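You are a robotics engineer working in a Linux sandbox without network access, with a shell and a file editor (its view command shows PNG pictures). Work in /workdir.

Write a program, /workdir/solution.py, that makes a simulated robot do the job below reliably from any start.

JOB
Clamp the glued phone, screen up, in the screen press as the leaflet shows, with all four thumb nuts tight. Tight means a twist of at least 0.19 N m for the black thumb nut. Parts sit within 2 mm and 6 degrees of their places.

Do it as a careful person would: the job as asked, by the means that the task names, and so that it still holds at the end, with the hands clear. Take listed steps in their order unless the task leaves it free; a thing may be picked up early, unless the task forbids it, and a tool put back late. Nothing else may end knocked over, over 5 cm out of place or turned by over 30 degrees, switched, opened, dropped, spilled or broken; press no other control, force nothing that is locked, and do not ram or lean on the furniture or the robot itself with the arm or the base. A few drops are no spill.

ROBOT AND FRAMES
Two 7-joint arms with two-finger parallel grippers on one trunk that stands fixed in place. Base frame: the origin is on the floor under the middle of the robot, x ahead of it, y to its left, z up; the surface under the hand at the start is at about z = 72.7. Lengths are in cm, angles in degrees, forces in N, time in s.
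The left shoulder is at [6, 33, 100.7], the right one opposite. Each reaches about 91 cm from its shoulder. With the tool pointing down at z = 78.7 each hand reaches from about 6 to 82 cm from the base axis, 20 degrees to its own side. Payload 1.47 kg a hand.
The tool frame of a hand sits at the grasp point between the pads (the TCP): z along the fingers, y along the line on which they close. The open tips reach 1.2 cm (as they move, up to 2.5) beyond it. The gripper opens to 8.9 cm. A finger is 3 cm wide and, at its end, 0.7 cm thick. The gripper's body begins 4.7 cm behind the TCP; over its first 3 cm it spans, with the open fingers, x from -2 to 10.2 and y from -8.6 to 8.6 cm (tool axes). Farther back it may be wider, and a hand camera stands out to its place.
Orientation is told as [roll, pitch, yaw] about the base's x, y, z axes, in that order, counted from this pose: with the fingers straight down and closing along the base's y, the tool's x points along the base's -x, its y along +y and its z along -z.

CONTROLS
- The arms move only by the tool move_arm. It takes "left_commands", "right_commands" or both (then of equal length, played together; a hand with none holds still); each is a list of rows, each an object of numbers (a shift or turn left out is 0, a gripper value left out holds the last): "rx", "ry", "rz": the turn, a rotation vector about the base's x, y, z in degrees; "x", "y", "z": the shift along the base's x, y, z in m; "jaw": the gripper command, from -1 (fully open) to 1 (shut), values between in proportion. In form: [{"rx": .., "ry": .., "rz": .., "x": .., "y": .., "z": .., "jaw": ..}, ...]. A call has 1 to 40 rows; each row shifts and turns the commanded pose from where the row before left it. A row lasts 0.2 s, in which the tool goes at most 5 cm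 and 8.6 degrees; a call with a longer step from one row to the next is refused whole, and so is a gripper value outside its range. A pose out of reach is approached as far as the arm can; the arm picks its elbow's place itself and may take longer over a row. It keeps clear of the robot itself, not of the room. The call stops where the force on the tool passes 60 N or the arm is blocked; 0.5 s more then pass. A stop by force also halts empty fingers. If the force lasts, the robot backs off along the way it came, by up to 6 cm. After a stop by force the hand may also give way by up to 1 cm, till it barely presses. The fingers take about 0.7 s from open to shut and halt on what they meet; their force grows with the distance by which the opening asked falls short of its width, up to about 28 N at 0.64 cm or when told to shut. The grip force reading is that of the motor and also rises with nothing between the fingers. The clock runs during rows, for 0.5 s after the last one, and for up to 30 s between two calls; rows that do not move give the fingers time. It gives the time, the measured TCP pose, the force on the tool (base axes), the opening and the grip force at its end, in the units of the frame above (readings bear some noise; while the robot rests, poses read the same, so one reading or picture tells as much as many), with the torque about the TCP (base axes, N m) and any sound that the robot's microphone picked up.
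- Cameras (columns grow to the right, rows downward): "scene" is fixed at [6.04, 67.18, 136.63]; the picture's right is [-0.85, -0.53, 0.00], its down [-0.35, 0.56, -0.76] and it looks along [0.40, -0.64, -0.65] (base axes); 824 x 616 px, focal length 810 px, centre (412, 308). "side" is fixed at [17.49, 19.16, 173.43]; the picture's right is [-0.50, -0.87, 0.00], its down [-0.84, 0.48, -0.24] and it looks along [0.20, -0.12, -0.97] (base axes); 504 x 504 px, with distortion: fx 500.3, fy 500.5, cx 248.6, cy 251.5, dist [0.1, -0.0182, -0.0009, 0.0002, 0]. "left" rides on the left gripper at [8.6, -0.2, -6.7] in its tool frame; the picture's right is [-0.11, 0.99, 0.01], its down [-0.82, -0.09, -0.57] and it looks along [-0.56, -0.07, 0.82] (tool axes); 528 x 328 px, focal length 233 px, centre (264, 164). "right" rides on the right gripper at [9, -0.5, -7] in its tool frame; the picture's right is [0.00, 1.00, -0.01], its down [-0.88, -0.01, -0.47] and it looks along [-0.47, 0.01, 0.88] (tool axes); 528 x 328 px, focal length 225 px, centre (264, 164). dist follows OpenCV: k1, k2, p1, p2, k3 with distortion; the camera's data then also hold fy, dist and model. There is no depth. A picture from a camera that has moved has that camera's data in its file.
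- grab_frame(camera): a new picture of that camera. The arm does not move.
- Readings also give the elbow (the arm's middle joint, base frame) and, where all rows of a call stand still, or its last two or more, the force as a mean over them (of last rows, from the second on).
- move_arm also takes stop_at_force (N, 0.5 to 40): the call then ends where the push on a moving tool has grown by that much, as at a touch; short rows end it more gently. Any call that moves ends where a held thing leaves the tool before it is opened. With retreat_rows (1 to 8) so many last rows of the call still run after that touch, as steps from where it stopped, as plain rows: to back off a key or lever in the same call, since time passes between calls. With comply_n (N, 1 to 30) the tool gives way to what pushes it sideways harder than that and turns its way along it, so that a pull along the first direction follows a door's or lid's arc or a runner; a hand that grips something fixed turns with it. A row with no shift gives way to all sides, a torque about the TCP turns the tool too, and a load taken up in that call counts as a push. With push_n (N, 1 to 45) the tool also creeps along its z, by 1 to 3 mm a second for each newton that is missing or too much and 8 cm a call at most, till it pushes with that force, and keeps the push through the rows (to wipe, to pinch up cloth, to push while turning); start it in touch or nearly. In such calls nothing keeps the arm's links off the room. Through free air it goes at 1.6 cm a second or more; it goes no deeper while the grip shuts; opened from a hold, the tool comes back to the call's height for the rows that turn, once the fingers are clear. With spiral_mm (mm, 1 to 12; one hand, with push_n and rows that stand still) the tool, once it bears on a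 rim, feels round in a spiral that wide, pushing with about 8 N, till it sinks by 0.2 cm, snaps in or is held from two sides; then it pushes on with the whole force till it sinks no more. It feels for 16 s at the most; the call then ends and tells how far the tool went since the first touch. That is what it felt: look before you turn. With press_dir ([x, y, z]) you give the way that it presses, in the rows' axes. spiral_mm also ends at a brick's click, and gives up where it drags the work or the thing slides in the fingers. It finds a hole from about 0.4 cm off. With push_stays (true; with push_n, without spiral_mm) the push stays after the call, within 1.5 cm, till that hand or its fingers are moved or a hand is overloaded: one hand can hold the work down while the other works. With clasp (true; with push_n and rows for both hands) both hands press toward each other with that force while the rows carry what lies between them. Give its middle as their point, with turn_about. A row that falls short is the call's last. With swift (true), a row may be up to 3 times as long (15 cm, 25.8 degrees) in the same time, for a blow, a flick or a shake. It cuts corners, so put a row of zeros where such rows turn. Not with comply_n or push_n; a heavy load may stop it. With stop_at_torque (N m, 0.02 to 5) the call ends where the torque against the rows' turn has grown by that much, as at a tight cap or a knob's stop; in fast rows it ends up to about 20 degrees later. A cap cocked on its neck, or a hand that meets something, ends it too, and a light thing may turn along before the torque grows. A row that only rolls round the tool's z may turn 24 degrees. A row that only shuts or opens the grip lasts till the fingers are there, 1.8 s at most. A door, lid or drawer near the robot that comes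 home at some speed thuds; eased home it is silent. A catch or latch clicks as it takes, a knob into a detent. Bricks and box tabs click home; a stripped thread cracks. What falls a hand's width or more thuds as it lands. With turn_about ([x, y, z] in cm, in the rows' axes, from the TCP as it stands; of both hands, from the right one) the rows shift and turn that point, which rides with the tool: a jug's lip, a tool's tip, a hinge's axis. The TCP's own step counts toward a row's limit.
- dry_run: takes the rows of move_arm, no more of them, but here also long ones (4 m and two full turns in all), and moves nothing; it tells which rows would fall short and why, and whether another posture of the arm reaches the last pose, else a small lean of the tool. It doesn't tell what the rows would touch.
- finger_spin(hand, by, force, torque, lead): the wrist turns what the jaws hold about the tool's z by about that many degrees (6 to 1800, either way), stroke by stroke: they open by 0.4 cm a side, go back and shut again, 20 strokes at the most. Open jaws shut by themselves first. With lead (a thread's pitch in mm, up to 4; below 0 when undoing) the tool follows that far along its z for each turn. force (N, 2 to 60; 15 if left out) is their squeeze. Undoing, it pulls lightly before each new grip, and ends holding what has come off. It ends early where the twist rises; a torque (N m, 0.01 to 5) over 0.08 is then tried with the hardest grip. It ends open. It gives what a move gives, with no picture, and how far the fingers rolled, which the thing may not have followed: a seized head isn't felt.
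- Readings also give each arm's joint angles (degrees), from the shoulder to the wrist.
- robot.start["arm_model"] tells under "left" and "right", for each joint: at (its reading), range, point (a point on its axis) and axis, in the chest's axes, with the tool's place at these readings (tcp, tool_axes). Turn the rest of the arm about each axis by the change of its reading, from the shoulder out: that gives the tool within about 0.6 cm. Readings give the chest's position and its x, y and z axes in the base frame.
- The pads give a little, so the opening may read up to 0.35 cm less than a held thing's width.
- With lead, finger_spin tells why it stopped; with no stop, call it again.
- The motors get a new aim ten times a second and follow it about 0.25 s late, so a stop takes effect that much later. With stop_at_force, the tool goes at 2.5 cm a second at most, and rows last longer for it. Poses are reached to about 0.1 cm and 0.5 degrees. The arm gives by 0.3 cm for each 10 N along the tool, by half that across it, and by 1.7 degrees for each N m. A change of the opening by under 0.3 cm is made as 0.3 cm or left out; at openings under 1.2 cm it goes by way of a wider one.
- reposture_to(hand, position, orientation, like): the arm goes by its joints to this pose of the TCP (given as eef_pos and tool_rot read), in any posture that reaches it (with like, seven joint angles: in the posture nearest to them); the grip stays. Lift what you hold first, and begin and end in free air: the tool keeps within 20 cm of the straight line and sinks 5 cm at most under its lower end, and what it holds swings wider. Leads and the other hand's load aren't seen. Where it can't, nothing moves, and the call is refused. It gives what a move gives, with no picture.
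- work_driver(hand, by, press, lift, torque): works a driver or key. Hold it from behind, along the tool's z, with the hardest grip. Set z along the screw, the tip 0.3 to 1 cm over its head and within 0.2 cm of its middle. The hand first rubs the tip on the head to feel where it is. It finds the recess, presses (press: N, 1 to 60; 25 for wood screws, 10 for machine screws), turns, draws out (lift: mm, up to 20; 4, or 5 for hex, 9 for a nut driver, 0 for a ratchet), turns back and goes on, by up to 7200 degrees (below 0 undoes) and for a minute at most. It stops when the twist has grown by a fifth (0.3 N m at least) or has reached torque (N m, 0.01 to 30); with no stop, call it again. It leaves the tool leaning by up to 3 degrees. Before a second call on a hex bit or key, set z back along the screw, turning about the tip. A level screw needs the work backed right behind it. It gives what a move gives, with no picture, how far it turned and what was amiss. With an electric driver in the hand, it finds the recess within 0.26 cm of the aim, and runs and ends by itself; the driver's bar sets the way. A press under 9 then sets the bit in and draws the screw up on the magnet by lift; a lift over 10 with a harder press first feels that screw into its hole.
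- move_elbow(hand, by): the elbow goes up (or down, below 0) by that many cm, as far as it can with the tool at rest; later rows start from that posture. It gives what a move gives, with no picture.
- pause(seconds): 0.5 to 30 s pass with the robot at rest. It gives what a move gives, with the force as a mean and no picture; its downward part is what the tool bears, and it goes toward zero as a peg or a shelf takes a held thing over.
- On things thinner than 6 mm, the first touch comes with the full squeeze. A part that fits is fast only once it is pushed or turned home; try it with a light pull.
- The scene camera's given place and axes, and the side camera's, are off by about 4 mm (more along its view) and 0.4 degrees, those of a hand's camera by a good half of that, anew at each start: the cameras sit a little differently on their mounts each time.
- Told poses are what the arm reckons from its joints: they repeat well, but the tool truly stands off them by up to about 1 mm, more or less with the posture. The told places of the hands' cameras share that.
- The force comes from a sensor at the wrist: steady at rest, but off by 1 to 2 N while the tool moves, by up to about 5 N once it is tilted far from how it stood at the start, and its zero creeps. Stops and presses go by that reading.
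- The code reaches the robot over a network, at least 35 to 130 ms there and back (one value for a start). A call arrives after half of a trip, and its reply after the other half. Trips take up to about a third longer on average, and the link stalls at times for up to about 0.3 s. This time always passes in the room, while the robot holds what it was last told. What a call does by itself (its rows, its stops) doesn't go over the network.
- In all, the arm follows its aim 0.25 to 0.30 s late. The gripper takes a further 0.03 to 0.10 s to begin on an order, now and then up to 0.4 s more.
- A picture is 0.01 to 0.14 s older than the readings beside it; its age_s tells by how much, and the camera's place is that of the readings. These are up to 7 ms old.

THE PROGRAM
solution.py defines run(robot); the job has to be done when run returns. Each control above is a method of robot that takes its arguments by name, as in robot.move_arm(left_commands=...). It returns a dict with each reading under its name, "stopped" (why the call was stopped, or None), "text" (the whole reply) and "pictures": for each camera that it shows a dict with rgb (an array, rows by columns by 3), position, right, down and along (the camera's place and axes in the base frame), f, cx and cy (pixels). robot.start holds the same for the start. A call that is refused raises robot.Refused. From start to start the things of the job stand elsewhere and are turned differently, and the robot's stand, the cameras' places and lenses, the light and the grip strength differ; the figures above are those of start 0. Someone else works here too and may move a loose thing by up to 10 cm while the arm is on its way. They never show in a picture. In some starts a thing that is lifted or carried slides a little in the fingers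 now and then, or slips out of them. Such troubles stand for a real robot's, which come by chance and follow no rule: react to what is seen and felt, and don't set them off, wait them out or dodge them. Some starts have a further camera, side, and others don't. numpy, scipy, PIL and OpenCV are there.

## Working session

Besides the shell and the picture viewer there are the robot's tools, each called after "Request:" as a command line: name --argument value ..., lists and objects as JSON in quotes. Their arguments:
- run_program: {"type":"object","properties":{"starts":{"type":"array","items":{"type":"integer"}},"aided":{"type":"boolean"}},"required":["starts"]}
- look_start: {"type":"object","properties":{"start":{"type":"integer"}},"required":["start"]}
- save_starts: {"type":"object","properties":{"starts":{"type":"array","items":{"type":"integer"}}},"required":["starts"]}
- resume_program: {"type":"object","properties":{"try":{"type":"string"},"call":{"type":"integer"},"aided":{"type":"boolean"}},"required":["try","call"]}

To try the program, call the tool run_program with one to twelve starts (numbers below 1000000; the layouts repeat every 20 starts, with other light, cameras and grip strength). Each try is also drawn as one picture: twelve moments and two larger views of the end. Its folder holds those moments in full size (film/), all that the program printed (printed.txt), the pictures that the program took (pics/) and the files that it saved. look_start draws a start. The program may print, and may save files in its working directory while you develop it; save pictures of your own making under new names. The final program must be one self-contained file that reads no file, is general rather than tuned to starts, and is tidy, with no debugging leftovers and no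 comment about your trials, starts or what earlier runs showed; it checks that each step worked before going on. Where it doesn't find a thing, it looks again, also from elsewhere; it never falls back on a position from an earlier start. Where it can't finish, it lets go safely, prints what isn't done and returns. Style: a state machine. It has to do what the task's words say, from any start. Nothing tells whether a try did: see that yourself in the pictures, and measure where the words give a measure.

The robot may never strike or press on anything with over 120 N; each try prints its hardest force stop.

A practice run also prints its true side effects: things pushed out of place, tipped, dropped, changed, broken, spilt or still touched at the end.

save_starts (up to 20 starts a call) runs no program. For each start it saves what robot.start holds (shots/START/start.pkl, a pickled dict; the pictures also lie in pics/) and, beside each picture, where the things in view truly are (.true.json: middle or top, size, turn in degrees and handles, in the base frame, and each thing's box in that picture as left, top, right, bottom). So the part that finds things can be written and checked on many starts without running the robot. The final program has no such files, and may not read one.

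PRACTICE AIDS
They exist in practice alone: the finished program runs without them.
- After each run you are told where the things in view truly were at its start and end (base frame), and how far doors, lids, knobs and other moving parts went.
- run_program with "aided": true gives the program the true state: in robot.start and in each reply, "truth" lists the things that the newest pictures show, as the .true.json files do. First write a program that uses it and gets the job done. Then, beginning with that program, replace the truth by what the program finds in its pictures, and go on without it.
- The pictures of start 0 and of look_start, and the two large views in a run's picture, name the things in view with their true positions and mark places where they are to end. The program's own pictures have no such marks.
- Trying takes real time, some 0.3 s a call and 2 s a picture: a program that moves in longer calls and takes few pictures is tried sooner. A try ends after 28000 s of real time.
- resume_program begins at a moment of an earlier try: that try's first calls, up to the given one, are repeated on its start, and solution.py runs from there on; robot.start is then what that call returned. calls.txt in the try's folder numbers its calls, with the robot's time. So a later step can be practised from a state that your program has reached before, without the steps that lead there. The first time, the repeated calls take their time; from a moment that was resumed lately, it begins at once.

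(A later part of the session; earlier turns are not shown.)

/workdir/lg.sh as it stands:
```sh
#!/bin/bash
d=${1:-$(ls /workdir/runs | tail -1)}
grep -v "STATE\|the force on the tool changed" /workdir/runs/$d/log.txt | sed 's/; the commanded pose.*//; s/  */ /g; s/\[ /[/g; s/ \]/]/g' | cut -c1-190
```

Request:
run_program --starts '[100,101,102,103,104,106,117,109,114,119,105,108]'

```text
start 100: the program ran to its end; ended at 494 s after 254 calls; force stops 0; side effects: none; picture: runs/039_start100/film.png
truly, at the start (base frame, cm): brass dowel middle [40.8, 18.8, 74.8], turned 30.0 degrees; brass dowel middle [33.8, -16.8, 74.8], turned -158.0 degrees; blue mould middle [52.1, 14.2, 74.7], turned -86.0 degrees; glued phone middle [51.9, 22.1, 74.7], turned 90.0 degrees; foam pad middle [51.0, 30.6, 74.6], turned -90.0 degrees; clear pressure plate middle [54.9, -14.6, 75.7], turned 90.0 degrees; red stop sleeve middle [31.2, 4.5, 73.7], turned 5.0 degrees; white washer middle [41.9, -9.9, 74.5], turned 89.0 degrees; red stop sleeve middle [35.5, 20.7, 74.4], turned -158.0 degrees; white washer middle [41.9, -15.8, 74.5], turned 88.0 degrees; red stop sleeve middle [34.4, 37.0, 73.7], turned -9.0 degrees; white washer middle [41.8, -21.8, 74.5], turned -89.0 degrees; red stop sleeve middle [33.8, 28.3, 74.4], turned -11.0 degrees; white washer middle [41.8, -27.9, 74.5], turned -99.0 degrees; black thumb nut middle [33.8, -11.4, 74.2], turned -125.0 degrees; black thumb nut middle [46.8, -27.5, 74.2], turned 166.0 degrees
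truly, at the end (base frame, cm): brass dowel middle [42.8, 0.6, 75.3], turned -16.0 degrees; brass dowel middle [56.8, 0.4, 75.3], turned -131.0 degrees; blue mould middle [49.9, 0.5, 75.2], turned -90.0 degrees; glued phone middle [49.9, 0.5, 75.7], turned -90.0 degrees; foam pad middle [49.7, 0.5, 76.4], turned -90.0 degrees; clear pressure plate middle [54.9, -14.6, 75.7], turned 90.0 degrees; red stop sleeve middle [31.2, 4.5, 73.7], turned 5.0 degrees; white washer middle [41.9, -9.9, 74.5], turned 89.0 degrees; red stop sleeve middle [35.5, 20.7, 74.4], turned -158.0 degrees; white washer middle [41.9, -15.8, 74.5], turned 88.0 degrees; red stop sleeve middle [34.4, 37.0, 73.7], turned -9.0 degrees; white washer middle [41.8, -21.8, 74.5], turned -89.0 degrees; red stop sleeve middle [33.8, 28.3, 74.4], turned -11.0 degrees; white washer middle [41.8, -27.9, 74.5], turned -99.0 degrees; black thumb nut middle [33.8, -11.4, 74.2], turned -125.0 degrees; black thumb nut middle [46.8, -27.5, 74.2], turned 166.0 degrees

start 101: the program ran to its end; ended at 624 s after 357 calls; force stops 0; side effects: none; picture: runs/039_start101/film.png
truly, at the start (base frame, cm): brass dowel middle [52.6, -2.2, 75.9], turned 177.0 degrees; brass dowel middle [81.5, -1.7, 75.9], turned 37.0 degrees; blue mould middle [71.9, 8.3, 75.8], turned 93.0 degrees; glued phone middle [71.6, 17.1, 75.8], turned 82.0 degrees; foam pad middle [73.0, 25.0, 75.7], turned -95.0 degrees; clear pressure plate middle [71.8, -22.7, 76.9], turned -20.0 degrees; red stop sleeve middle [52.3, 17.2, 74.7], turned 146.0 degrees; white washer middle [60.7, -15.5, 75.6], turned 76.0 degrees; red stop sleeve middle [53.3, 21.1, 74.7], turned 20.0 degrees; white washer middle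 [60.1, -21.7, 75.6], turned -103.0 degrees; red stop sleeve middle [62.9, 16.2, 75.5], turned 178.0 degrees; white washer middle [59.6, -27.8, 75.6], turned -82.0 degrees; red stop sleeve middle [56.5, 29.2, 75.5], turned 133.0 degrees; white washer middle [59.2, -34.0, 75.6], turned 71.0 degrees; black thumb nut middle [56.3, -41.0, 74.5], turned 91.0 degrees; black thumb nut middle [52.0, -13.6, 75.3], turned -36.0 degrees
truly, at the end (base frame, cm): brass dowel middle [62.4, -5.0, 76.4], turned 148.0 degrees; brass dowel middle [76.6, -6.1, 76.4], turned 41.0 degrees; blue mould middle [69.6, -5.5, 76.4], turned 86.0 degrees; glued phone middle [69.6, -5.5, 76.9], turned -94.0 degrees; foam pad middle [69.6, -5.5, 77.5], turned -95.0 degrees; clear pressure plate middle [71.8, -22.7, 76.9], turned -20.0 degrees; red stop sleeve middle [52.3, 17.2, 74.7], turned 146.0 degrees; white washer middle [60.7, -15.5, 75.6], turned 76.0 degrees; red stop sleeve middle [53.3, 21.1, 74.7], turned 20.0 degrees; white washer middle [60.1, -21.7, 75.6], turned -103.0 degrees; red stop sleeve middle [62.9, 16.2, 75.5], turned 178.0 degrees; white washer middle [59.7, -27.8, 75.6], turned -82.0 degrees; red stop sleeve middle [56.5, 29.2, 75.5], turned 133.0 degrees; white washer middle [59.2, -33.9, 75.6], turned 71.0 degrees; black thumb nut middle [56.3, -41.0, 74.5], turned 91.0 degrees; black thumb nut middle [52.0, -13.6, 75.3], turned -36.0 degrees

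start 102: the program ran to its end; ended at 522 s after 249 calls; force stops 1, the hardest at 60 N; side effects: none; picture: runs/039_start102/film.png
truly, at the start (base frame, cm): brass dowel middle [42.9, 41.3, 74.2], turned 165.0 degrees; brass dowel middle [31.1, 13.6, 75.0], turned 164.0 degrees; blue mould middle [48.1, 18.9, 74.8], turned 96.0 degrees; glued phone middle [48.7, 27.3, 74.8], turned 94.0 degrees; foam pad middle [48.8, 35.5, 74.7], turned -91.0 degrees; clear pressure plate middle [49.4, -11.3, 75.9], turned -13.0 degrees; red stop sleeve middle [28.9, 9.5, 73.8], turned 91.0 degrees; white washer middle [39.6, -4.6, 74.6], turned 90.0 degrees; red stop sleeve middle [36.3, 42.1, 73.8], turned 4.0 degrees; white washer middle [39.5, -10.6, 74.6], turned -77.0 degrees; red stop sleeve middle [60.7, 24.5, 73.8], turned -124.0 degrees; white washer middle [39.5, -16.6, 74.6], turned -91.0 degrees; red stop sleeve middle [29.8, 26.8, 73.8], turned -50.0 degrees; white washer middle [39.4, -22.5, 74.6], turned 98.0 degrees; black thumb nut middle [37.4, 16.8, 74.4], turned 61.0 degrees; black thumb nut middle [31.0, -26.2, 74.4], turned -178.0 degrees
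truly, at the end (base frame, cm): brass dowel middle [40.4, 5.7, 75.5], turned 90.0 degrees; brass dowel middle [54.2, 5.7, 75.4], turned 135.0 degrees; blue mould middle [47.3, 5.7, 75.4], turned 90.0 degrees; glued phone middle [47.4, 5.7, 75.9], turned -90.0 degrees; foam pad middle [47.3, 5.7, 76.5], turned -90.0 degrees; clear pressure plate middle [49.4, -11.3, 75.9], turned -13.0 degrees; red stop sleeve middle [28.9, 9.5, 73.8], turned 91.0 degrees; white washer middle [39.6, -4.6, 74.6], turned 90.0 degrees; red stop sleeve middle [36.3, 42.1, 73.8], turned 4.0 degrees; white washer middle [39.5, -10.6, 74.6], turned -77.0 degrees; red stop sleeve middle [60.7, 24.5, 73.8], turned -124.0 degrees; white washer middle [39.5, -16.6, 74.6], turned -91.0 degrees; red stop sleeve middle [29.8, 26.8, 73.8], turned -50.0 degrees; white washer middle [39.4, -22.5, 74.6], turned 98.0 degrees; black thumb nut middle [37.4, 16.8, 74.4], turned 61.0 degrees; black thumb nut middle [31.0, -26.2, 74.4], turned -178.0 degrees
insert: the dowel did not find its hole

start 103: the program ran to its end; ended at 415 s after 225 calls; force stops 0; side effects: none; picture: runs/039_start103/film.png
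truly, at the start (base frame, cm): brass dowel middle [41.9, 0.3, 75.9], turned 132.0 degrees; brass dowel middle [42.9, 16.2, 75.9], turned 28.0 degrees; blue mould middle [57.4, 8.2, 75.8], turned 96.0 degrees; glued phone middle [58.0, 16.1, 75.8], turned 96.0 degrees; foam pad middle [54.0, 24.4, 75.7], turned -76.0 degrees; clear pressure plate middle [67.0, -21.0, 76.9], turned -93.0 degrees; red stop sleeve middle [49.9, -29.9, 75.6], turned -1.0 degrees; white washer middle [55.4, -18.1, 75.6], turned -83.0 degrees; red stop sleeve middle [66.4, 17.4, 75.6], turned 158.0 degrees; white washer middle [56.9, -24.0, 75.6], turned -57.0 degrees; red stop sleeve middle [39.0, 18.1, 75.6], turned -67.0 degrees; white washer middle [58.3, -29.9, 75.6], turned 110.0 degrees; red stop sleeve middle [38.3, 22.5, 75.6], turned 99.0 degrees; white washer middle [59.9, -35.9, 75.6], turned -80.0 degrees; black thumb nut middle [50.4, -16.9, 75.3], turned 122.0 degrees; black thumb nut middle [44.0, -5.1, 75.3], turned -93.0 degrees
truly, at the end (base frame, cm): brass dowel middle [53.6, -7.4, 76.4], turned 132.0 degrees; brass dowel middle [67.5, -4.0, 76.4], turned 62.0 degrees; blue mould middle [60.6, -5.7, 76.4], turned 104.0 degrees; glued phone middle [60.6, -5.8, 76.9], turned -76.0 degrees; foam pad middle [60.5, -5.7, 77.6], turned -76.0 degrees; clear pressure plate middle [67.0, -21.1, 76.9], turned -93.0 degrees; red stop sleeve middle [49.9, -29.9, 75.6], turned -1.0 degrees; white washer middle [55.4, -18.1, 75.6], turned -83.0 degrees; red stop sleeve middle [66.4, 17.4, 75.6], turned 158.0 degrees; white washer middle [56.9, -24.0, 75.6], turned -57.0 degrees; red stop sleeve middle [39.0, 18.1, 75.6], turned -67.0 degrees; white washer middle [58.4,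 -29.9, 75.6], turned 110.0 degrees; red stop sleeve middle [38.3, 22.5, 75.6], turned 99.0 degrees; white washer middle [59.9, -35.9, 75.6], turned -80.0 degrees; black thumb nut middle [50.4, -16.9, 75.3], turned 122.0 degrees; black thumb nut middle [44.0, -5.1, 75.3], turned -93.0 degrees

start 104: the program ran to its end; ended at 486 s after 248 calls; force stops 0; side effects: none; picture: runs/039_start104/film.png
truly, at the start (base frame, cm): brass dowel middle [49.6, 29.7, 74.4], turned -69.0 degrees; brass dowel middle [67.5, -29.1, 74.4], turned -76.0 degrees; blue mould middle [64.9, 12.8, 74.2], turned -87.0 degrees; glued phone middle [67.1, 21.8, 74.2], turned 110.0 degrees; foam pad middle [63.6, 31.3, 74.1], turned -83.0 degrees; clear pressure plate middle [72.5, -16.4, 75.3], turned 16.0 degrees; red stop sleeve middle [77.2, 12.2, 74.0], turned -143.0 degrees; white washer middle [60.1, -10.9, 74.0], turned 76.0 degrees; red stop sleeve middle [50.3, 1.0, 74.0], turned -168.0 degrees; white washer middle [60.8, -17.1, 74.0], turned -86.0 degrees; red stop sleeve middle [47.5, 5.0, 73.2], turned -125.0 degrees; white washer middle [61.6, -23.1, 74.0], turned -80.0 degrees; red stop sleeve middle [47.7, 12.9, 74.0], turned -60.0 degrees; white washer middle [62.4, -29.2, 74.0], turned 88.0 degrees; black thumb nut middle [51.1, -4.0, 73.8], turned 83.0 degrees; black thumb nut middle [54.4, -33.4, 73.8], turned 86.0 degrees
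truly, at the end (base frame, cm): brass dowel middle [59.6, -0.3, 74.9], turned -128.0 degrees; brass dowel middle [73.7, 1.6, 74.9], turned 27.0 degrees; blue mould middle [66.7, 0.6, 74.8], turned -82.0 degrees; glued phone middle [66.8, 0.5, 75.3], turned -82.0 degrees; foam pad middle [66.7, 0.6, 76.0], turned -82.0 degrees; clear pressure plate middle [72.5, -16.4, 75.3], turned 16.0 degrees; red stop sleeve middle [77.2, 12.2, 74.0], turned -143.0 degrees; white washer middle [60.1, -10.9, 74.0], turned 76.0 degrees; red stop sleeve middle [50.3, 1.0, 74.0], turned -168.0 degrees; white washer middle [60.8, -17.1, 74.0], turned -86.0 degrees; red stop sleeve middle [47.5, 5.0, 73.2], turned -125.0 degrees; white washer middle [61.6, -23.1, 74.0], turned -80.0 degrees; red stop sleeve middle [47.7, 12.9, 74.0], turned -60.0 degrees; white washer middle [62.4, -29.2, 74.0], turned 88.0 degrees; black thumb nut middle [51.1, -4.0, 73.8], turned 83.0 degrees; black thumb nut middle [54.4, -33.4, 73.8], turned 86.0 degrees

start 106: the program ran to its end; ended at 630 s after 332 calls; force stops 0; side effects: none; picture: runs/039_start106/film.png
truly, at the start (base frame, cm): brass dowel middle [42.3, 10.3, 75.2], turned 64.0 degrees; brass dowel middle [56.9, -35.7, 75.2], turned -67.0 degrees; blue mould middle [60.1, 3.3, 75.1], turned 89.0 degrees; glued phone middle [60.1, 12.5, 75.1], turned 88.0 degrees; foam pad middle [59.7, 20.3, 75.0], turned -92.0 degrees; clear pressure plate middle [60.5, -25.6, 76.2], turned 89.0 degrees; red stop sleeve middle [40.4, 20.2, 74.1], turned 15.0 degrees; white washer middle [49.4, -21.0, 74.9], turned 96.0 degrees; red stop sleeve middle [69.1, -13.3, 74.8], turned 52.0 degrees; white washer middle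 [49.2, -27.2, 74.9], turned -92.0 degrees; red stop sleeve middle [44.3, 0.7, 74.8], turned 166.0 degrees; white washer middle [49.1, -33.2, 74.9], turned -108.0 degrees; red stop sleeve middle [49.4, 24.3, 74.8], turned -115.0 degrees; white washer middle [48.9, -39.4, 74.9], turned 77.0 degrees; black thumb nut middle [40.8, -15.9, 74.6], turned 147.0 degrees; black thumb nut middle [41.3, -24.1, 74.6], turned 60.0 degrees
truly, at the end (base frame, cm): brass dowel middle [64.9, -10.7, 75.8], turned 74.0 degrees; brass dowel middle [50.6, -10.3, 75.7], turned -11.0 degrees; blue mould middle [57.8, -10.4, 75.7], turned 88.0 degrees; glued phone middle [57.8, -10.4, 76.2], turned -92.0 degrees; foam pad middle [57.8, -10.5, 76.9], turned -92.0 degrees; clear pressure plate middle [60.5, -25.6, 76.2], turned 89.0 degrees; red stop sleeve middle [40.4, 20.2, 74.1], turned 15.0 degrees; white washer middle [49.4, -21.0, 74.9], turned 96.0 degrees; red stop sleeve middle [69.1, -13.2, 74.8], turned 52.0 degrees; white washer middle [49.2, -27.1, 74.9], turned -92.0 degrees; red stop sleeve middle [44.3, 0.7, 74.8], turned 166.0 degrees; white washer middle [49.1, -33.2, 74.9], turned -108.0 degrees; red stop sleeve middle [49.4, 24.3, 74.8], turned -115.0 degrees; white washer middle [48.9, -39.4, 74.9], turned 77.0 degrees; black thumb nut middle [40.8, -15.9, 74.6], turned 147.0 degrees; black thumb nut middle [41.3, -24.1, 74.6], turned 60.0 degrees

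start 117: the program ran to its end; ended at 534 s after 268 calls; force stops 0; side effects: none; picture: runs/039_start117/film.png
truly, at the start (base frame, cm): brass dowel middle [37.8, -19.6, 75.5], turned 146.0 degrees; brass dowel middle [50.4, 18.5, 75.5], turned 29.0 degrees; blue mould middle [59.4, 10.2, 75.4], turned 87.0 degrees; glued phone middle [59.2, 18.1, 75.4], turned -97.0 degrees; foam pad middle [59.9, 28.4, 75.3], turned -96.0 degrees; clear pressure plate middle [58.7, -17.7, 76.5], turned 83.0 degrees; red stop sleeve middle [41.7, 1.4, 75.1], turned 6.0 degrees; white washer middle [46.5, -12.2, 75.2], turned -78.0 degrees; red stop sleeve middle [39.3, 4.6, 75.1], turned -108.0 degrees; white washer middle [45.8, -18.4, 75.2], turned -118.0 degrees; red stop sleeve middle [48.9, 12.5, 75.1], turned -146.0 degrees; white washer middle [45.1, -24.6, 75.2], turned -92.0 degrees; red stop sleeve middle [48.8, 24.0, 75.1], turned -109.0 degrees; white washer middle [44.5, -30.7, 75.2], turned 92.0 degrees; black thumb nut middle [39.5, 20.5, 74.3], turned -33.0 degrees; black thumb nut middle [41.9, -34.3, 74.9], turned 141.0 degrees
truly, at the end (base frame, cm): brass dowel middle [62.8, -3.2, 76.1], turned 177.0 degrees; brass dowel middle [48.5, -1.6, 76.0], turned -17.0 degrees; blue mould middle [55.6, -2.4, 76.0], turned 84.0 degrees; glued phone middle [55.6, -2.4, 76.5], turned -96.0 degrees; foam pad middle [55.7, -2.4, 77.2], turned -96.0 degrees; clear pressure plate middle [58.7, -17.7, 76.5], turned 83.0 degrees; red stop sleeve middle [41.7, 1.4, 75.1], turned 6.0 degrees; white washer middle [46.5, -12.2, 75.2], turned -78.0 degrees; red stop sleeve middle [39.3, 4.6, 75.1], turned -108.0 degrees; white washer middle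 [45.8, -18.4, 75.2], turned -118.0 degrees; red stop sleeve middle [48.9, 12.5, 75.1], turned -146.0 degrees; white washer middle [45.1, -24.6, 75.2], turned -92.0 degrees; red stop sleeve middle [48.9, 24.0, 75.1], turned -109.0 degrees; white washer middle [44.5, -30.7, 75.2], turned 92.0 degrees; black thumb nut middle [39.5, 20.5, 74.3], turned -33.0 degrees; black thumb nut middle [41.9, -34.3, 74.9], turned 141.0 degrees

start 109: the program ran to its end; ended at 485 s after 231 calls; force stops 0; side effects: none; picture: runs/039_start109/film.png
truly, at the start (base frame, cm): brass dowel middle [38.3, -15.1, 74.2], turned -18.0 degrees; brass dowel middle [31.9, 6.7, 73.4], turned -29.0 degrees; blue mould middle [51.2, 10.2, 74.0], turned 102.0 degrees; glued phone middle [51.4, 18.6, 74.0], turned 104.0 degrees; foam pad middle [48.3, 25.9, 73.9], turned -80.0 degrees; clear pressure plate middle [57.8, -17.9, 75.1], turned 25.0 degrees; red stop sleeve middle [61.2, 22.1, 72.9], turned 100.0 degrees; white washer middle [46.8, -14.0, 73.8], turned -65.0 degrees; red stop sleeve middle [62.3, 14.1, 73.1], turned 29.0 degrees; white washer middle [47.8, -19.7, 73.8], turned 97.0 degrees; red stop sleeve middle [41.7, 14.1, 73.8], turned 100.0 degrees; white washer middle [48.9, -25.4, 73.8], turned -65.0 degrees; red stop sleeve middle [32.8, 1.4, 73.1], turned -117.0 degrees; white washer middle [49.9, -31.0, 73.8], turned 108.0 degrees; black thumb nut middle [42.6, -29.1, 73.6], turned -70.0 degrees; black thumb nut middle [56.0, -32.8, 73.6], turned -98.0 degrees
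truly, at the end (base frame, cm): brass dowel middle [58.9, -1.7, 74.7], turned 26.0 degrees; brass dowel middle [45.7, -4.0, 74.6], turned -35.0 degrees; blue mould middle [52.3, -2.9, 74.6], turned 100.0 degrees; glued phone middle [52.3, -2.9, 75.1], turned -80.0 degrees; foam pad middle [52.3, -2.9, 75.7], turned -80.0 degrees; clear pressure plate middle [57.8, -17.9, 75.1], turned 25.0 degrees; red stop sleeve middle [61.2, 22.1, 72.9], turned 100.0 degrees; white washer middle [46.8, -14.0, 73.8], turned -65.0 degrees; red stop sleeve middle [62.3, 14.1, 73.1], turned 29.0 degrees; white washer middle [47.9, -19.7, 73.8], turned 97.0 degrees; red stop sleeve middle [41.7, 14.1, 73.8], turned 100.0 degrees; white washer middle [48.9, -25.4, 73.8], turned -65.0 degrees; red stop sleeve middle [32.8, 1.4, 73.1], turned -117.0 degrees; white washer middle [49.9, -31.0, 73.8], turned 108.0 degrees; black thumb nut middle [42.7, -29.1, 73.6], turned -70.0 degrees; black thumb nut middle [56.0, -32.8, 73.6], turned -98.0 degrees

start 114: the program ran to its end; ended at 500 s after 257 calls; force stops 0; side effects: none; picture: runs/039_start114/film.png
truly, at the start (base frame, cm): brass dowel middle [53.9, 25.7, 75.5], turned -17.0 degrees; brass dowel middle [52.0, 12.7, 75.5], turned -84.0 degrees; blue mould middle [68.0, 12.1, 75.4], turned 76.0 degrees; glued phone middle [72.0, 20.4, 75.4], turned -96.0 degrees; foam pad middle [71.9, 28.6, 75.3], turned -104.0 degrees; clear pressure plate middle [62.9, -19.7, 76.4], turned 55.0 degrees; red stop sleeve middle [47.3, 10.6, 74.4], turned -38.0 degrees; white washer middle [54.4, -7.6, 75.2], turned -108.0 degrees; red stop sleeve middle [60.8, 20.8, 75.2], turned 167.0 degrees; white washer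 middle [53.1, -13.3, 75.2], turned -89.0 degrees; red stop sleeve middle [56.9, 14.0, 75.2], turned 71.0 degrees; white washer middle [51.7, -18.9, 75.2], turned 57.0 degrees; red stop sleeve middle [57.7, 27.7, 75.2], turned -66.0 degrees; white washer middle [50.4, -24.6, 75.2], turned -108.0 degrees; black thumb nut middle [49.2, -10.5, 75.0], turned 46.0 degrees; black thumb nut middle [47.4, 4.7, 74.3], turned 136.0 degrees
truly, at the end (base frame, cm): brass dowel middle [70.7, -1.1, 76.1], turned -19.0 degrees; brass dowel middle [57.6, 2.0, 76.0], turned -119.0 degrees; blue mould middle [64.2, 0.5, 76.0], turned 77.0 degrees; glued phone middle [64.2, 0.5, 76.4], turned -103.0 degrees; foam pad middle [64.2, 0.4, 77.1], turned -103.0 degrees; clear pressure plate middle [62.9, -19.7, 76.4], turned 55.0 degrees; red stop sleeve middle [47.3, 10.6, 74.4], turned -38.0 degrees; white washer middle [54.5, -7.6, 75.2], turned -108.0 degrees; red stop sleeve middle [60.8, 20.8, 75.2], turned 167.0 degrees; white washer middle [53.2, -13.4, 75.2], turned -89.0 degrees; red stop sleeve middle [56.9, 14.0, 75.2], turned 71.0 degrees; white washer middle [51.7, -18.9, 75.2], turned 57.0 degrees; red stop sleeve middle [57.7, 27.7, 75.2], turned -66.0 degrees; white washer middle [50.4, -24.6, 75.2], turned -108.0 degrees; black thumb nut middle [49.2, -10.5, 75.0], turned 46.0 degrees; black thumb nut middle [47.4, 4.7, 74.3], turned 136.0 degrees

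start 119: the program ran to its end; ended at 370 s after 161 calls; force stops 0; side effects: none; picture: runs/039_start119/film.png
truly, at the start (base frame, cm): brass dowel middle [57.9, -16.2, 74.1], turned -137.0 degrees; brass dowel middle [52.7, -29.3, 73.3], turned -30.0 degrees; blue mould middle [69.3, 2.6, 73.9], turned -69.0 degrees; glued phone middle [66.3, 9.7, 73.9], turned 105.0 degrees; foam pad middle [65.7, 18.6, 73.8], turned -82.0 degrees; clear pressure plate middle [73.6, -36.6, 74.6], turned -165.0 degrees; red stop sleeve middle [53.4, -7.7, 73.7], turned 91.0 degrees; white washer middle [62.7, -22.1, 73.7], turned -88.0 degrees; red stop sleeve middle [47.7, 8.4, 73.0], turned -154.0 degrees; white washer middle [63.5, -27.9, 73.7], turned 103.0 degrees; red stop sleeve middle [51.5, 1.2, 73.7], turned 14.0 degrees; white washer middle [64.4, -33.7, 73.7], turned 85.0 degrees; red stop sleeve middle [53.5, 19.0, 73.7], turned 156.0 degrees; white washer middle [65.3, -39.6, 73.7], turned -98.0 degrees; black thumb nut middle [50.3, -13.0, 72.8], turned 179.0 degrees; black thumb nut middle [56.1, -11.6, 73.5], turned -70.0 degrees
truly, at the end (base frame, cm): brass dowel middle [57.9, -16.2, 74.1], turned -136.0 degrees; brass dowel middle [61.9, -10.6, 74.8], turned 27.0 degrees; blue mould middle [69.3, 2.6, 73.9], turned -69.0 degrees; glued phone middle [66.3, 9.7, 73.9], turned 105.0 degrees; foam pad middle [65.7, 18.6, 73.8], turned -82.0 degrees; clear pressure plate middle [73.6, -36.6, 74.6], turned -165.0 degrees; red stop sleeve middle [53.4, -7.7, 73.7], turned 91.0 degrees; white washer middle [62.7, -22.0, 73.8], turned -88.0 degrees; red stop sleeve middle [47.7, 8.4, 73.0], turned -154.0 degrees; white washer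 middle [63.5, -27.9, 73.8], turned 103.0 degrees; red stop sleeve middle [51.5, 1.2, 73.7], turned 14.0 degrees; white washer middle [64.4, -33.7, 73.8], turned 85.0 degrees; red stop sleeve middle [53.6, 19.0, 73.7], turned 156.0 degrees; white washer middle [65.3, -39.6, 73.8], turned -98.0 degrees; black thumb nut middle [50.3, -13.0, 72.8], turned 179.0 degrees; black thumb nut middle [56.1, -11.6, 73.5], turned -70.0 degrees
press_home: the dowel is not home
press_home: a place on the press is out of reach
insert: stopped in row 12 (right hand): the force on the tool changed by as much as was asked; the commanded
insert: stopped in row 12 (right hand): the force on the tool changed by as much as was asked; the commanded
Not done: 2 x dowel to fit, 1 x mould to fit, 1 x phone to fit, 1 x pad to fit, 4 x sleeve to fit, 1 x plate to fit, 4 x washer to fit, 4 x nut to fit.

start 105: the program ran to its end; ended at 794 s after 379 calls; force stops 0; side effects: none; picture: runs/039_start105/film.png
truly, at the start (base frame, cm): brass dowel middle [73.6, -16.8, 72.5], turned 77.0 degrees; brass dowel middle [49.9, -7.8, 74.2], turned 165.0 degrees; blue mould middle [65.2, -4.9, 74.1], turned 73.0 degrees; glued phone middle [65.5, 4.0, 74.1], turned 88.0 degrees; foam pad middle [67.8, 12.1, 74.0], turned -103.0 degrees; clear pressure plate middle [60.5, -41.0, 74.8], turned 143.0 degrees; red stop sleeve middle [54.6, 4.0, 73.8], turned 102.0 degrees; white washer middle [50.5, -24.5, 73.9], turned -106.0 degrees; red stop sleeve middle [47.5, 12.3, 73.1], turned -72.0 degrees; white washer middle [49.2, -30.2, 73.9], turned 74.0 degrees; red stop sleeve middle [41.2, -14.8, 73.1], turned -43.0 degrees; white washer middle [47.8, -35.9, 73.9],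 turned -83.0 degrees; red stop sleeve middle [50.2, 20.8, 73.1], turned 96.0 degrees; white washer middle [46.5, -41.6, 73.9], turned 69.0 degrees; black thumb nut middle [60.7, -27.7, 73.6], turned 8.0 degrees; black thumb nut middle [37.2, -47.9, 72.9], turned 73.0 degrees
truly, at the end (base frame, cm): brass dowel middle [67.4, -17.9, 74.7], turned -88.0 degrees; brass dowel middle [54.2, -14.6, 74.7], turned 179.0 degrees; blue mould middle [60.8, -16.3, 74.6], turned 76.0 degrees; glued phone middle [60.8, -16.4, 75.1], turned -104.0 degrees; foam pad middle [60.8, -16.2, 75.8], turned -104.0 degrees; clear pressure plate middle [60.5, -41.0, 74.8], turned 143.0 degrees; red stop sleeve middle [54.6, 4.0, 73.8], turned 102.0 degrees; white washer middle [50.5, -24.5, 73.9], turned -106.0 degrees; red stop sleeve middle [47.5, 12.3, 73.1], turned -72.0 degrees; white washer middle [49.3, -30.2, 73.9], turned 74.0 degrees; red stop sleeve middle [41.2, -14.8, 73.1], turned -43.0 degrees; white washer middle [47.9, -35.9, 73.9], turned -83.0 degrees; red stop sleeve middle [50.2, 20.8, 73.1], turned 96.0 degrees; white washer middle [46.5, -41.6, 73.9], turned 69.0 degrees; black thumb nut middle [60.8, -27.7, 73.6], turned 8.0 degrees; black thumb nut middle [37.2, -47.9, 72.9], turned 73.0 degrees
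pick: the dowel did not come up
insert: the hand fell short

start 108: the program ran to its end; ended at 490 s after 258 calls; force stops 0; side effects: none; picture: runs/039_start108/film.png
truly, at the start (base frame, cm): brass dowel middle [37.1, 14.5, 75.7], turned 151.0 degrees; brass dowel middle [33.6, -51.2, 74.1], turned -179.0 degrees; blue mould middle [52.3, -6.2, 75.6], turned 69.0 degrees; glued phone middle [54.0, 1.8, 75.6], turned 74.0 degrees; foam pad middle [53.8, 10.8, 75.5], turned -95.0 degrees; clear pressure plate middle [53.6, -41.5, 76.4], turned 143.0 degrees; red stop sleeve middle [35.3, 18.6, 74.6], turned 69.0 degrees; white washer middle [41.9, -27.8, 75.4], turned 83.0 degrees; red stop sleeve middle [57.4, 17.1, 74.6], turned -140.0 degrees; white washer middle [41.4, -33.6, 75.4], turned 88.0 degrees; red stop sleeve middle [43.4, 7.3, 75.4], turned 73.0 degrees; white washer middle [40.9, -39.4, 75.4], turned -92.0 degrees; red stop sleeve middle [33.7, 5.9, 74.6], turned 123.0 degrees; white washer middle [40.4, -45.2, 75.4], turned 67.0 degrees; black thumb nut middle [36.4, -31.8, 75.3], turned 130.0 degrees; black thumb nut middle [29.1, -46.8, 74.4], turned 112.0 degrees
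truly, at the end (base frame, cm): brass dowel middle [43.6, -17.7, 76.2], turned 124.0 degrees; brass dowel middle [57.1, -18.9, 76.2], turned 82.0 degrees; blue mould middle [50.4, -18.3, 76.1], turned 85.0 degrees; glued phone middle [50.4, -18.2, 76.6], turned -95.0 degrees; foam pad middle [50.4, -18.3, 77.3], turned -94.0 degrees; clear pressure plate middle [53.6, -41.5, 76.4], turned 143.0 degrees; red stop sleeve middle [35.3, 18.6, 74.6], turned 69.0 degrees; white washer middle [41.9, -27.8, 75.4], turned 83.0 degrees; red stop sleeve middle [57.4, 17.1, 74.6], turned -140.0 degrees; white washer middle [41.4, -33.6, 75.4], turned 88.0 degrees; red stop sleeve middle [43.4, 7.3, 75.4], turned 73.0 degrees; red stop sleeve middle [33.7, 5.9, 74.6], turned 123.0 degrees; white washer middle [40.4, -45.2, 75.4], turned 67.0 degrees; black thumb nut middle [36.4, -31.8, 75.3], turned 130.0 degrees; black thumb nut middle [29.1, -46.8, 74.4], turned 112.0 degrees; black thumb nut middle [32.9, -19.1, 74.5], turned 95.0 degrees
```

```bash
cd /workdir; for s in 100 101 102 103 104 106 117 109 114 119 105 108; do echo "== $s"; ./lg.sh 039_start$s | awk '/MOVE mould/{exit} {print}' | grep -E "MOVE|first|entry|spiral|turn|touch|SETBACK|pinch" | tail -n +3 | cut -c1-150; done
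```

```text
== 100
[65] MOVE dowel left 0.024 relays 0 [40.87 18.91 74.69] yaw/lean [165. 0. 120. 0.] seat 1
[88] first [0.05 -0.01 0.81] [0.26 0.15 -0.] [-1.1 0.9 3.1] 0.01
[89] entry [0.05 -0.01 0.81] [0.26 0.15 -0.] [-2.5 2.3 7.5] 0.01
[90] spiral [0.16 -0.23 0.15] [-1.16 -0.19 0.2] [0.4 -0.4 0.6] 0.01
[96] touch left [0.09 -0.02 0.43] -220.0 0.0
[101] touch left [0.01 0.02 0.26] -220.0 0.0
[106] touch left [0.04 0.03 -0.] -220.0 0.0
[111] pinch -165 0.77 [0.5 0.7 0.2]
[118] pinch -255 0.77 [-0.5 -0.2 0.4]
[124] MOVE dowel right 0.237 relays 0 [33.87 -16.95 74.69] yaw/lean [210. 0. 240. 0.] seat 0
[144] first [0.03 0.02 0.04] [0.05 0.09 -0.] [-1.7 -1.1 3.7] 0.0
[150] touch right [0.06 -0.01 -0.02] -140.0 0.0
== 101
[67] MOVE dowel left 0.315 relays 0 [52.66 -2.23 75.87] yaw/lean [145. 0. 115. 0.] seat 1
[91] first [0.02 0.01 0.39] [-0.63 -0.08 -0.] [0.8 -2.6 1.] -0.001
[92] entry [0.04 -0.01 0.03] [-0.54 -0.26 0.] [-0.3 -0.8 7.3] 0.01
[98] touch left [0.03 -0.04 0.] -220.0 0.0
[101] MOVE dowel right 4.074 relays 0 [81.62 -1.74 75.87] yaw/lean [205. 30. 235. 30.] seat 0
[118] first [0.07 -0.03 0.78] [-0.23 -0.16 0.05] [-2.4 -0.6 3.5] -0.022
[119] entry [0.26 0.11 0.62] [0.03 -0.65 -0.] [-2.2 0. 8.9] -0.01
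[120] turn [0.3 0.12 0.51] [-0.09 -0.85 -14.7] [0. 0.8 5.3] -0.004 -15.0
[121] turn [0.16 -0.03 -0.03] [-0.14 -0.25 -29.75] [-2.2 -1. 6.2] -0.012 -30.0
[127] touch right [0.05 0.02 0.02] -160.0 20.0
== 102
[65] MOVE dowel left 0.03 relays 0 [43.13 41.49 74.11] yaw/lean [194. 0. 119. 0.] seat 1
[87] first [0.05 -0.02 0.79] [0.27 -0.08 0.] [-1. 0.6 3.] -0.01
[88] entry [0.07 -0.03 0.75] [0.35 0.19 -0.5] [-1.9 2.8 10.] -0.009
[89] spiral [0.08 0.01 0.51] [-0.69 -0.61 -0.5] [0.4 0.6 5.8] -0.06
[95] touch left [-0.02 -0.01 0.43] -220.0 0.0
[100] touch left [0.06 0.02 0.31] -220.0 0.0
[105] touch left [0.02 -0.02 0.03] -220.0 0.0
[110] pinch -166 0.76 [0.7 -0.4 0.5]
[117] pinch -256 0.76 [0.9 0. 0.]
[121] MOVE dowel left 0.436 relays 0 [31.09 13.84 74.15] yaw/lean [149. 0. 119. 0.] seat 0
[137] first [-0.01 -0.05 0.55] [-0.06 0.01 -0.01] [-0.2 0.6 2.6] -0.01
[138] entry [0.15 -0.15 0.55] [-0.36 -0.27 -0.11] [-0.3 -0.1 7.9] -0.011
[139] spiral [0.14 0.19 0.55] [-0.41 -0.18 -1.11] [-0.6 -2. 7.8] -0.014
[139] SETBACK the dowel did not find its hole 
[154] first [0.07 0.01 0.54] [0.21 -0.07 -0.01] [-0.9 1. 3.9] 0.001
[155] entry [0.11 -0.04 0.54] [0.09 -0.25 -0.01] [-1.1 1.2 8.3] 0.001
[156] spiral [-0.41 0.57 0.12] [-1.1 -0.79 -0.4] [-2.7 2.8 14.6] -0.066
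[162] touch left [0.07 -0.09 -0.01] -200.0 0.0
== 103
[66] MOVE dowel left 0.249 relays 0 [41.93 0.4 75.91] yaw/lean [134. 0. 134. 0.] seat 1
[89] first [0.02 0. 0.08] [0.07 -0.07 0.] [-0.3 0.2 0.1] -0.0
[95] touch left [-0.01 -0.06 0.05] -220.0 0.0
[96] MOVE dowel left 1.132 relays 0 [42.96 16.33 75.91] yaw/lean [89. 10. 149. 10.] seat 0
[118] first [0.02 -0.03 0.83] [0.12 -0.19 0.] [-1.3 1.1 3.3] 0.018
[119] entry [0.15 -0.09 0.63] [-0.04 -0.44 0.] [-2.3 1.7 7.8] 0.008
[120] turn [0.02 -0.09 0.05] [-0.13 -0.16 -15.04] [-2.3 2.2 5.8] -0.002 -15.0
[126] touch left [0.09 -0.02 -0.04] -220.0 10.0
== 104
[67] MOVE dowel left 0.026 relays 0 [49.79 29.66 74.26] yaw/lean [172. 0. 127. 0.] seat 1
[90] first [0.05 -0.07 0.04] [-0. -0. 0.] [0. 0.1 1.9] -0.01
[96] touch left [0.03 -0.04 -0.01] -220.0 0.0
[99] MOVE dowel right 2.513 relays 0 [67.7 -29.32 74.26] yaw/lean [142. 20. 248. 20.] seat 0
[115] first [0.05 0.04 0.86] [0.26 -0.41 -0.07] [1.5 0.7 2.5] 0.031
[116] entry [0.1 0.08 0.63] [0.36 -0.45 -0.07] [-2.7 -1.5 8.9] 0.021
[122] touch right [-0. 0.02 0.58] -160.0 20.0
[127] touch right [-0. 0.04 0.21] -160.0 20.0
[132] touch right [-0.01 -0.05 0.01] -160.0 20.0
[140] pinch -172 0.79 [-2.3 2.1 0.6]
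[148] pinch -262 0.79 [1.2 -0.5 0.4]
== 106
[69] MOVE dowel right 0.059 relays 0 [57.03 -35.77 75.03] yaw/lean [178. 0. 238. 0.] seat 1
[86] first [-0.01 0. 0.74] [-0.11 -0.17 0.] [-1. -1. 2.9] 0.01
[87] entry [0.01 0.05 0.41] [-0.19 -0.12 0.1] [-3.2 -2.2 8.4] 0.011
[93] touch right [0.02 0.09 0.4] -160.0 0.0
[98] touch right [0.09 0.06 0.02] -160.0 0.0
[103] pinch -121 0.75 [-1. 0.2 0.4]
[110] pinch -212 0.81 [-0.8 -1.6 0.3]
[114] MOVE dowel right 0.619 relays 0 [42.44 10.32 75.03] yaw/lean [223. 0. 238. 0.] seat 0
[132] first [0.02 0.02 0.77] [-0.12 0.19 -0.] [-0.3 -0.9 3.2] 0.01
[133] entry [0.05 0.03 0.57] [-0.25 0.16 0.] [-3.9 -2. 9.2] 0.013
[139] touch right [0.02 0.05 0.57] -160.0 0.0
[144] touch right [0.02 0.07 0.07] -160.0 0.0
[149] pinch -122 0.75 [-0.3 -0.3 0.8]
[156] pinch -211 0.75 [0. 0. 0.6]
== 117
[65] MOVE dowel left 0.044 relays 0 [50.61 18.57 75.42] yaw/lean [159. 0. 114. 0.] seat 1
[88] first [-0.02 -0.05 0.84] [0.13 -0.05 -0.] [-1. 0.4 2.4] 0.009
[89] entry [-0.02 -0.05 0.84] [0.13 -0.05 -0.] [-3.2 2.7 8.2] -0.002
[90] spiral [0. -0. 0.26] [-0.45 0.02 -0.3] [-0.8 0.7 8.4] 0.0
[96] touch left [-0.05 -0.01 0.24] -220.0 0.0
[101] touch left [-0.01 -0.01 0.02] -220.0 0.0
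[106] pinch -156 0.82 [-1.8 2.1 0.7]
[113] pinch -246 0.82 [-1.1 -0.5 0.7]
[119] MOVE dowel right 0.041 relays 0 [37.93 -19.75 75.42] yaw/lean [204. 0. 234. 0.] seat 0
[142] first [0.02 0.05 0.83] [0.16 -0.12 -0.] [-0.4 1.1 2.4] 0.0
[143] entry [0.04 0.06 0.58] [0.02 -0.14 -0.] [-3.8 -1.1 9.5] -0.008
[149] touch right [0.06 0.04 0.56] -160.0 0.0
[154] touch right [0.02 -0. 0.06] -160.0 0.0
[159] pinch -126 0.82 [-0.4 1.2 1.2]
[166] pinch -216 0.82 [-0.4 1.1 1.2]
== 109
[65] MOVE dowel left 0.258 relays 0 [31.99 6.78 73.38] yaw/lean [130. 0. 130. 0.] seat 1
[84] first [-0.01 -0. 0.19] [-0.36 -0.04 -0.] [0.1 0.2 -0.3] -0.01
[90] touch left [0.05 -0.03 -0.03] -220.0 0.0
[94] MOVE dowel right 0.163 relays 0 [38.42 -15.13 74.11] yaw/lean [205. 0. 250. 0.] seat 0
[111] first [0.04 0.01 0.71] [0.29 0.21 0.] [-0.7 -0.7 2.5] -0.0
[112] entry [0.07 0.02 0.66] [0.35 0.08 0.] [-2.6 -1.4 8.2] -0.001
[113] spiral [-0.07 -0.02 0.16] [1.23 -1.3 0.09] [6.3 6.2 4.4] 0.016
[119] touch right [0.08 0.03 0.35] -140.0 0.0
[124] touch right [0.03 0.01 0.23] -140.0 0.0
[129] touch right [-0. -0.08 0.02] -140.0 0.0
[134] pinch -111 0.72 [-1. -0.2 0.4]
[141] pinch -201 0.72 [0.4 0. 0.4]
== 114
[66] MOVE dowel left 0.11 relays 0 [52.07 12.78 75.43] yaw/lean [151. 0. 106. 0.] seat 1
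[85] first [0.02 -0.03 0.77] [0.4 -0.3 -0.] [-1.4 1.2 3.6] -0.001
[86] entry [0.06 -0.05 0.64] [0.3 -0.33 0.] [-3.2 1.9 9.2] 0.007
[92] touch left [0.05 -0.11 0.62] -220.0 0.0
[97] touch left [0.04 0.04 0.18] -220.0 0.0
[102] touch left [0.08 -0. 0.01] -220.0 0.0
[107] pinch -164 0.72 [-0.9 -0.1 -0.3]
[114] pinch -254 0.72 [-0.3 0.3 0.]
[118] MOVE dowel left 1.656 relays 0 [54.02 25.82 75.43] yaw/lean [121. 10. 121. 10.] seat 0
[134] first [0.06 0.02 0.73] [-0.29 0.28 -0.] [-1.4 0.8 2.7] -0.005
[135] entry [0.07 0.01 0.58] [-0.41 0.1 -0.08] [-4.1 2. 8.8] -0.014
[141] touch left [0.01 0.01 0.46] -200.0 10.0
[146] touch left [-0.02 -0.02 0.04] -200.0 10.0
[151] pinch -164 0.76 [0.5 0.7 -0.3]
[158] pinch -254 0.76 [0.1 -0.1 0.3]
== 119
[70] MOVE dowel right 0.133 relays 0 [52.72 -29.34 73.23] yaw/lean [188. 0. 248. 0.] seat 1
[86] first [0.02 -0.01 0.75] [0. -0. -0.] [-1.7 -0.6 2.9] 0.01
[87] entry [0.02 0.01 0.71] [-0.09 0.04 0.] [-3.9 -1.7 7.9] -0.0
[88] spiral [-0.33 0.93 0.38] [0.41 -1.9 -1.32] [1.9 -1.9 6.9] 0.002
[94] touch right [0.07 -0.06 -0.42] -160.0 0.0
[94] SETBACK the dowel is not home 
[115] SETBACK a place on the press is out of reach 
[136] MOVE dowel right 0.117 relays 0 [57.92 -16.19 73.97] yaw/lean [188. 0. 245. 0.] seat 1
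== 105
[70] MOVE dowel right 0.04 relays 0 [50. -7.74 74.11] yaw/lean [212. 0. 227. 0.] seat 1
[92] first [0.03 -0.03 0.77] [0.07 0.07 -0.] [-1. -0.6 2.3] -0.001
[93] entry [0.08 0.06 0.57] [0.07 0.07 0.1] [-3.8 -0.9 9.2] 0.011
[99] touch right [-0.01 0.05 0.52] -160.0 0.0
[104] touch right [0.06 0.05 0.3] -160.0 0.0
[109] touch right [-0.02 -0.05 0.01] -160.0 0.0
[114] pinch -118 0.76 [-0.6 0.2 -0.3]
[121] pinch -208 0.76 [-0.1 -0.7 -0.3]
[125] MOVE dowel right 25.128 relays 1 [73.66 -16.75 72.46] yaw/lean [347. -28. 167. 62.] seat None
[137] SETBACK the dowel did not come up 
[161] MOVE dowel right 23.716 relays 1 [74.42 -15.99 72.46] yaw/lean [346. -28. 167. 62.] seat None
[185] MOVE dowel right 1.198 relays 0 [52.95 -12.43 75.41] yaw/lean [197. -0. 227. 0.] seat 0
[195] SETBACK the hand fell short 
[227] MOVE dowel right 0.256 relays 0 [53.07 -12.14 75.41] yaw/lean [197. 0. 227. 0.] seat 0
[250] first [0. -0.02 0.77] [0.06 0.21 -0.] [-1.9 -0.9 3.3] 0.019
[251] entry [0.05 -0.01 0.74] [0.14 0.01 0.] [-3.3 -1.5 8.9] 0.018
[252] spiral [0.77 0.03 0.3] [0.29 -0.13 0.5] [0.1 4.1 5.6] 0.02
[258] touch right [-0.02 0.01 0.37] -160.0 0.0
[263] touch right [-0. 0.03 0.22] -160.0 0.0
[268] touch right [0.05 0.04 0.02] -160.0 0.0
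[273] pinch -134 0.71 [2.4 -0.4 -0.1]
[280] pinch -224 0.76 [0.3 -0.1 0.4]
== 108
[66] MOVE dowel left 1.285 relays 0 [37.25 14.57 75.65] yaw/lean [145. 0. 115. 0.] seat 1
[86] first [-0.05 0.01 0.33] [-0.1 -0.27 -0.] [0.2 -0.2 0.1] 0.0
[87] entry [0.01 -0.05 0.04] [-0.18 -0.09 0.] [-2.9 3.8 9.1] 0.009
[96] touch right [0.04 0.01 -0.01] -160.0 0.0
[97] MOVE dowel right 20.244 relays 1 [33.74 -51.34 74.01] yaw/lean [91. -28. 265. 62.] seat None
[119] MOVE dowel right 0.093 relays 0 [49.92 -23.88 76.95] yaw/lean [190. -0. 235. 0.] seat 0
[134] first [0.03 0. 0.72] [0.06 0.08 -0.] [-0.7 0.1 2.6] 0.01
[135] entry [0.08 0.01 0.53] [0.14 0.02 0.] [-3.1 0.1 9.3] 0.009
[141] touch right [0.07 -0.02 0.51] -160.0 0.0
[146] touch right [0.03 0.04 0.02] -160.0 0.0
[151] pinch -125 0.75 [-0.5 0.6 0.]
[158] pinch -215 0.75 [-0.4 -0.4 0.6]
```

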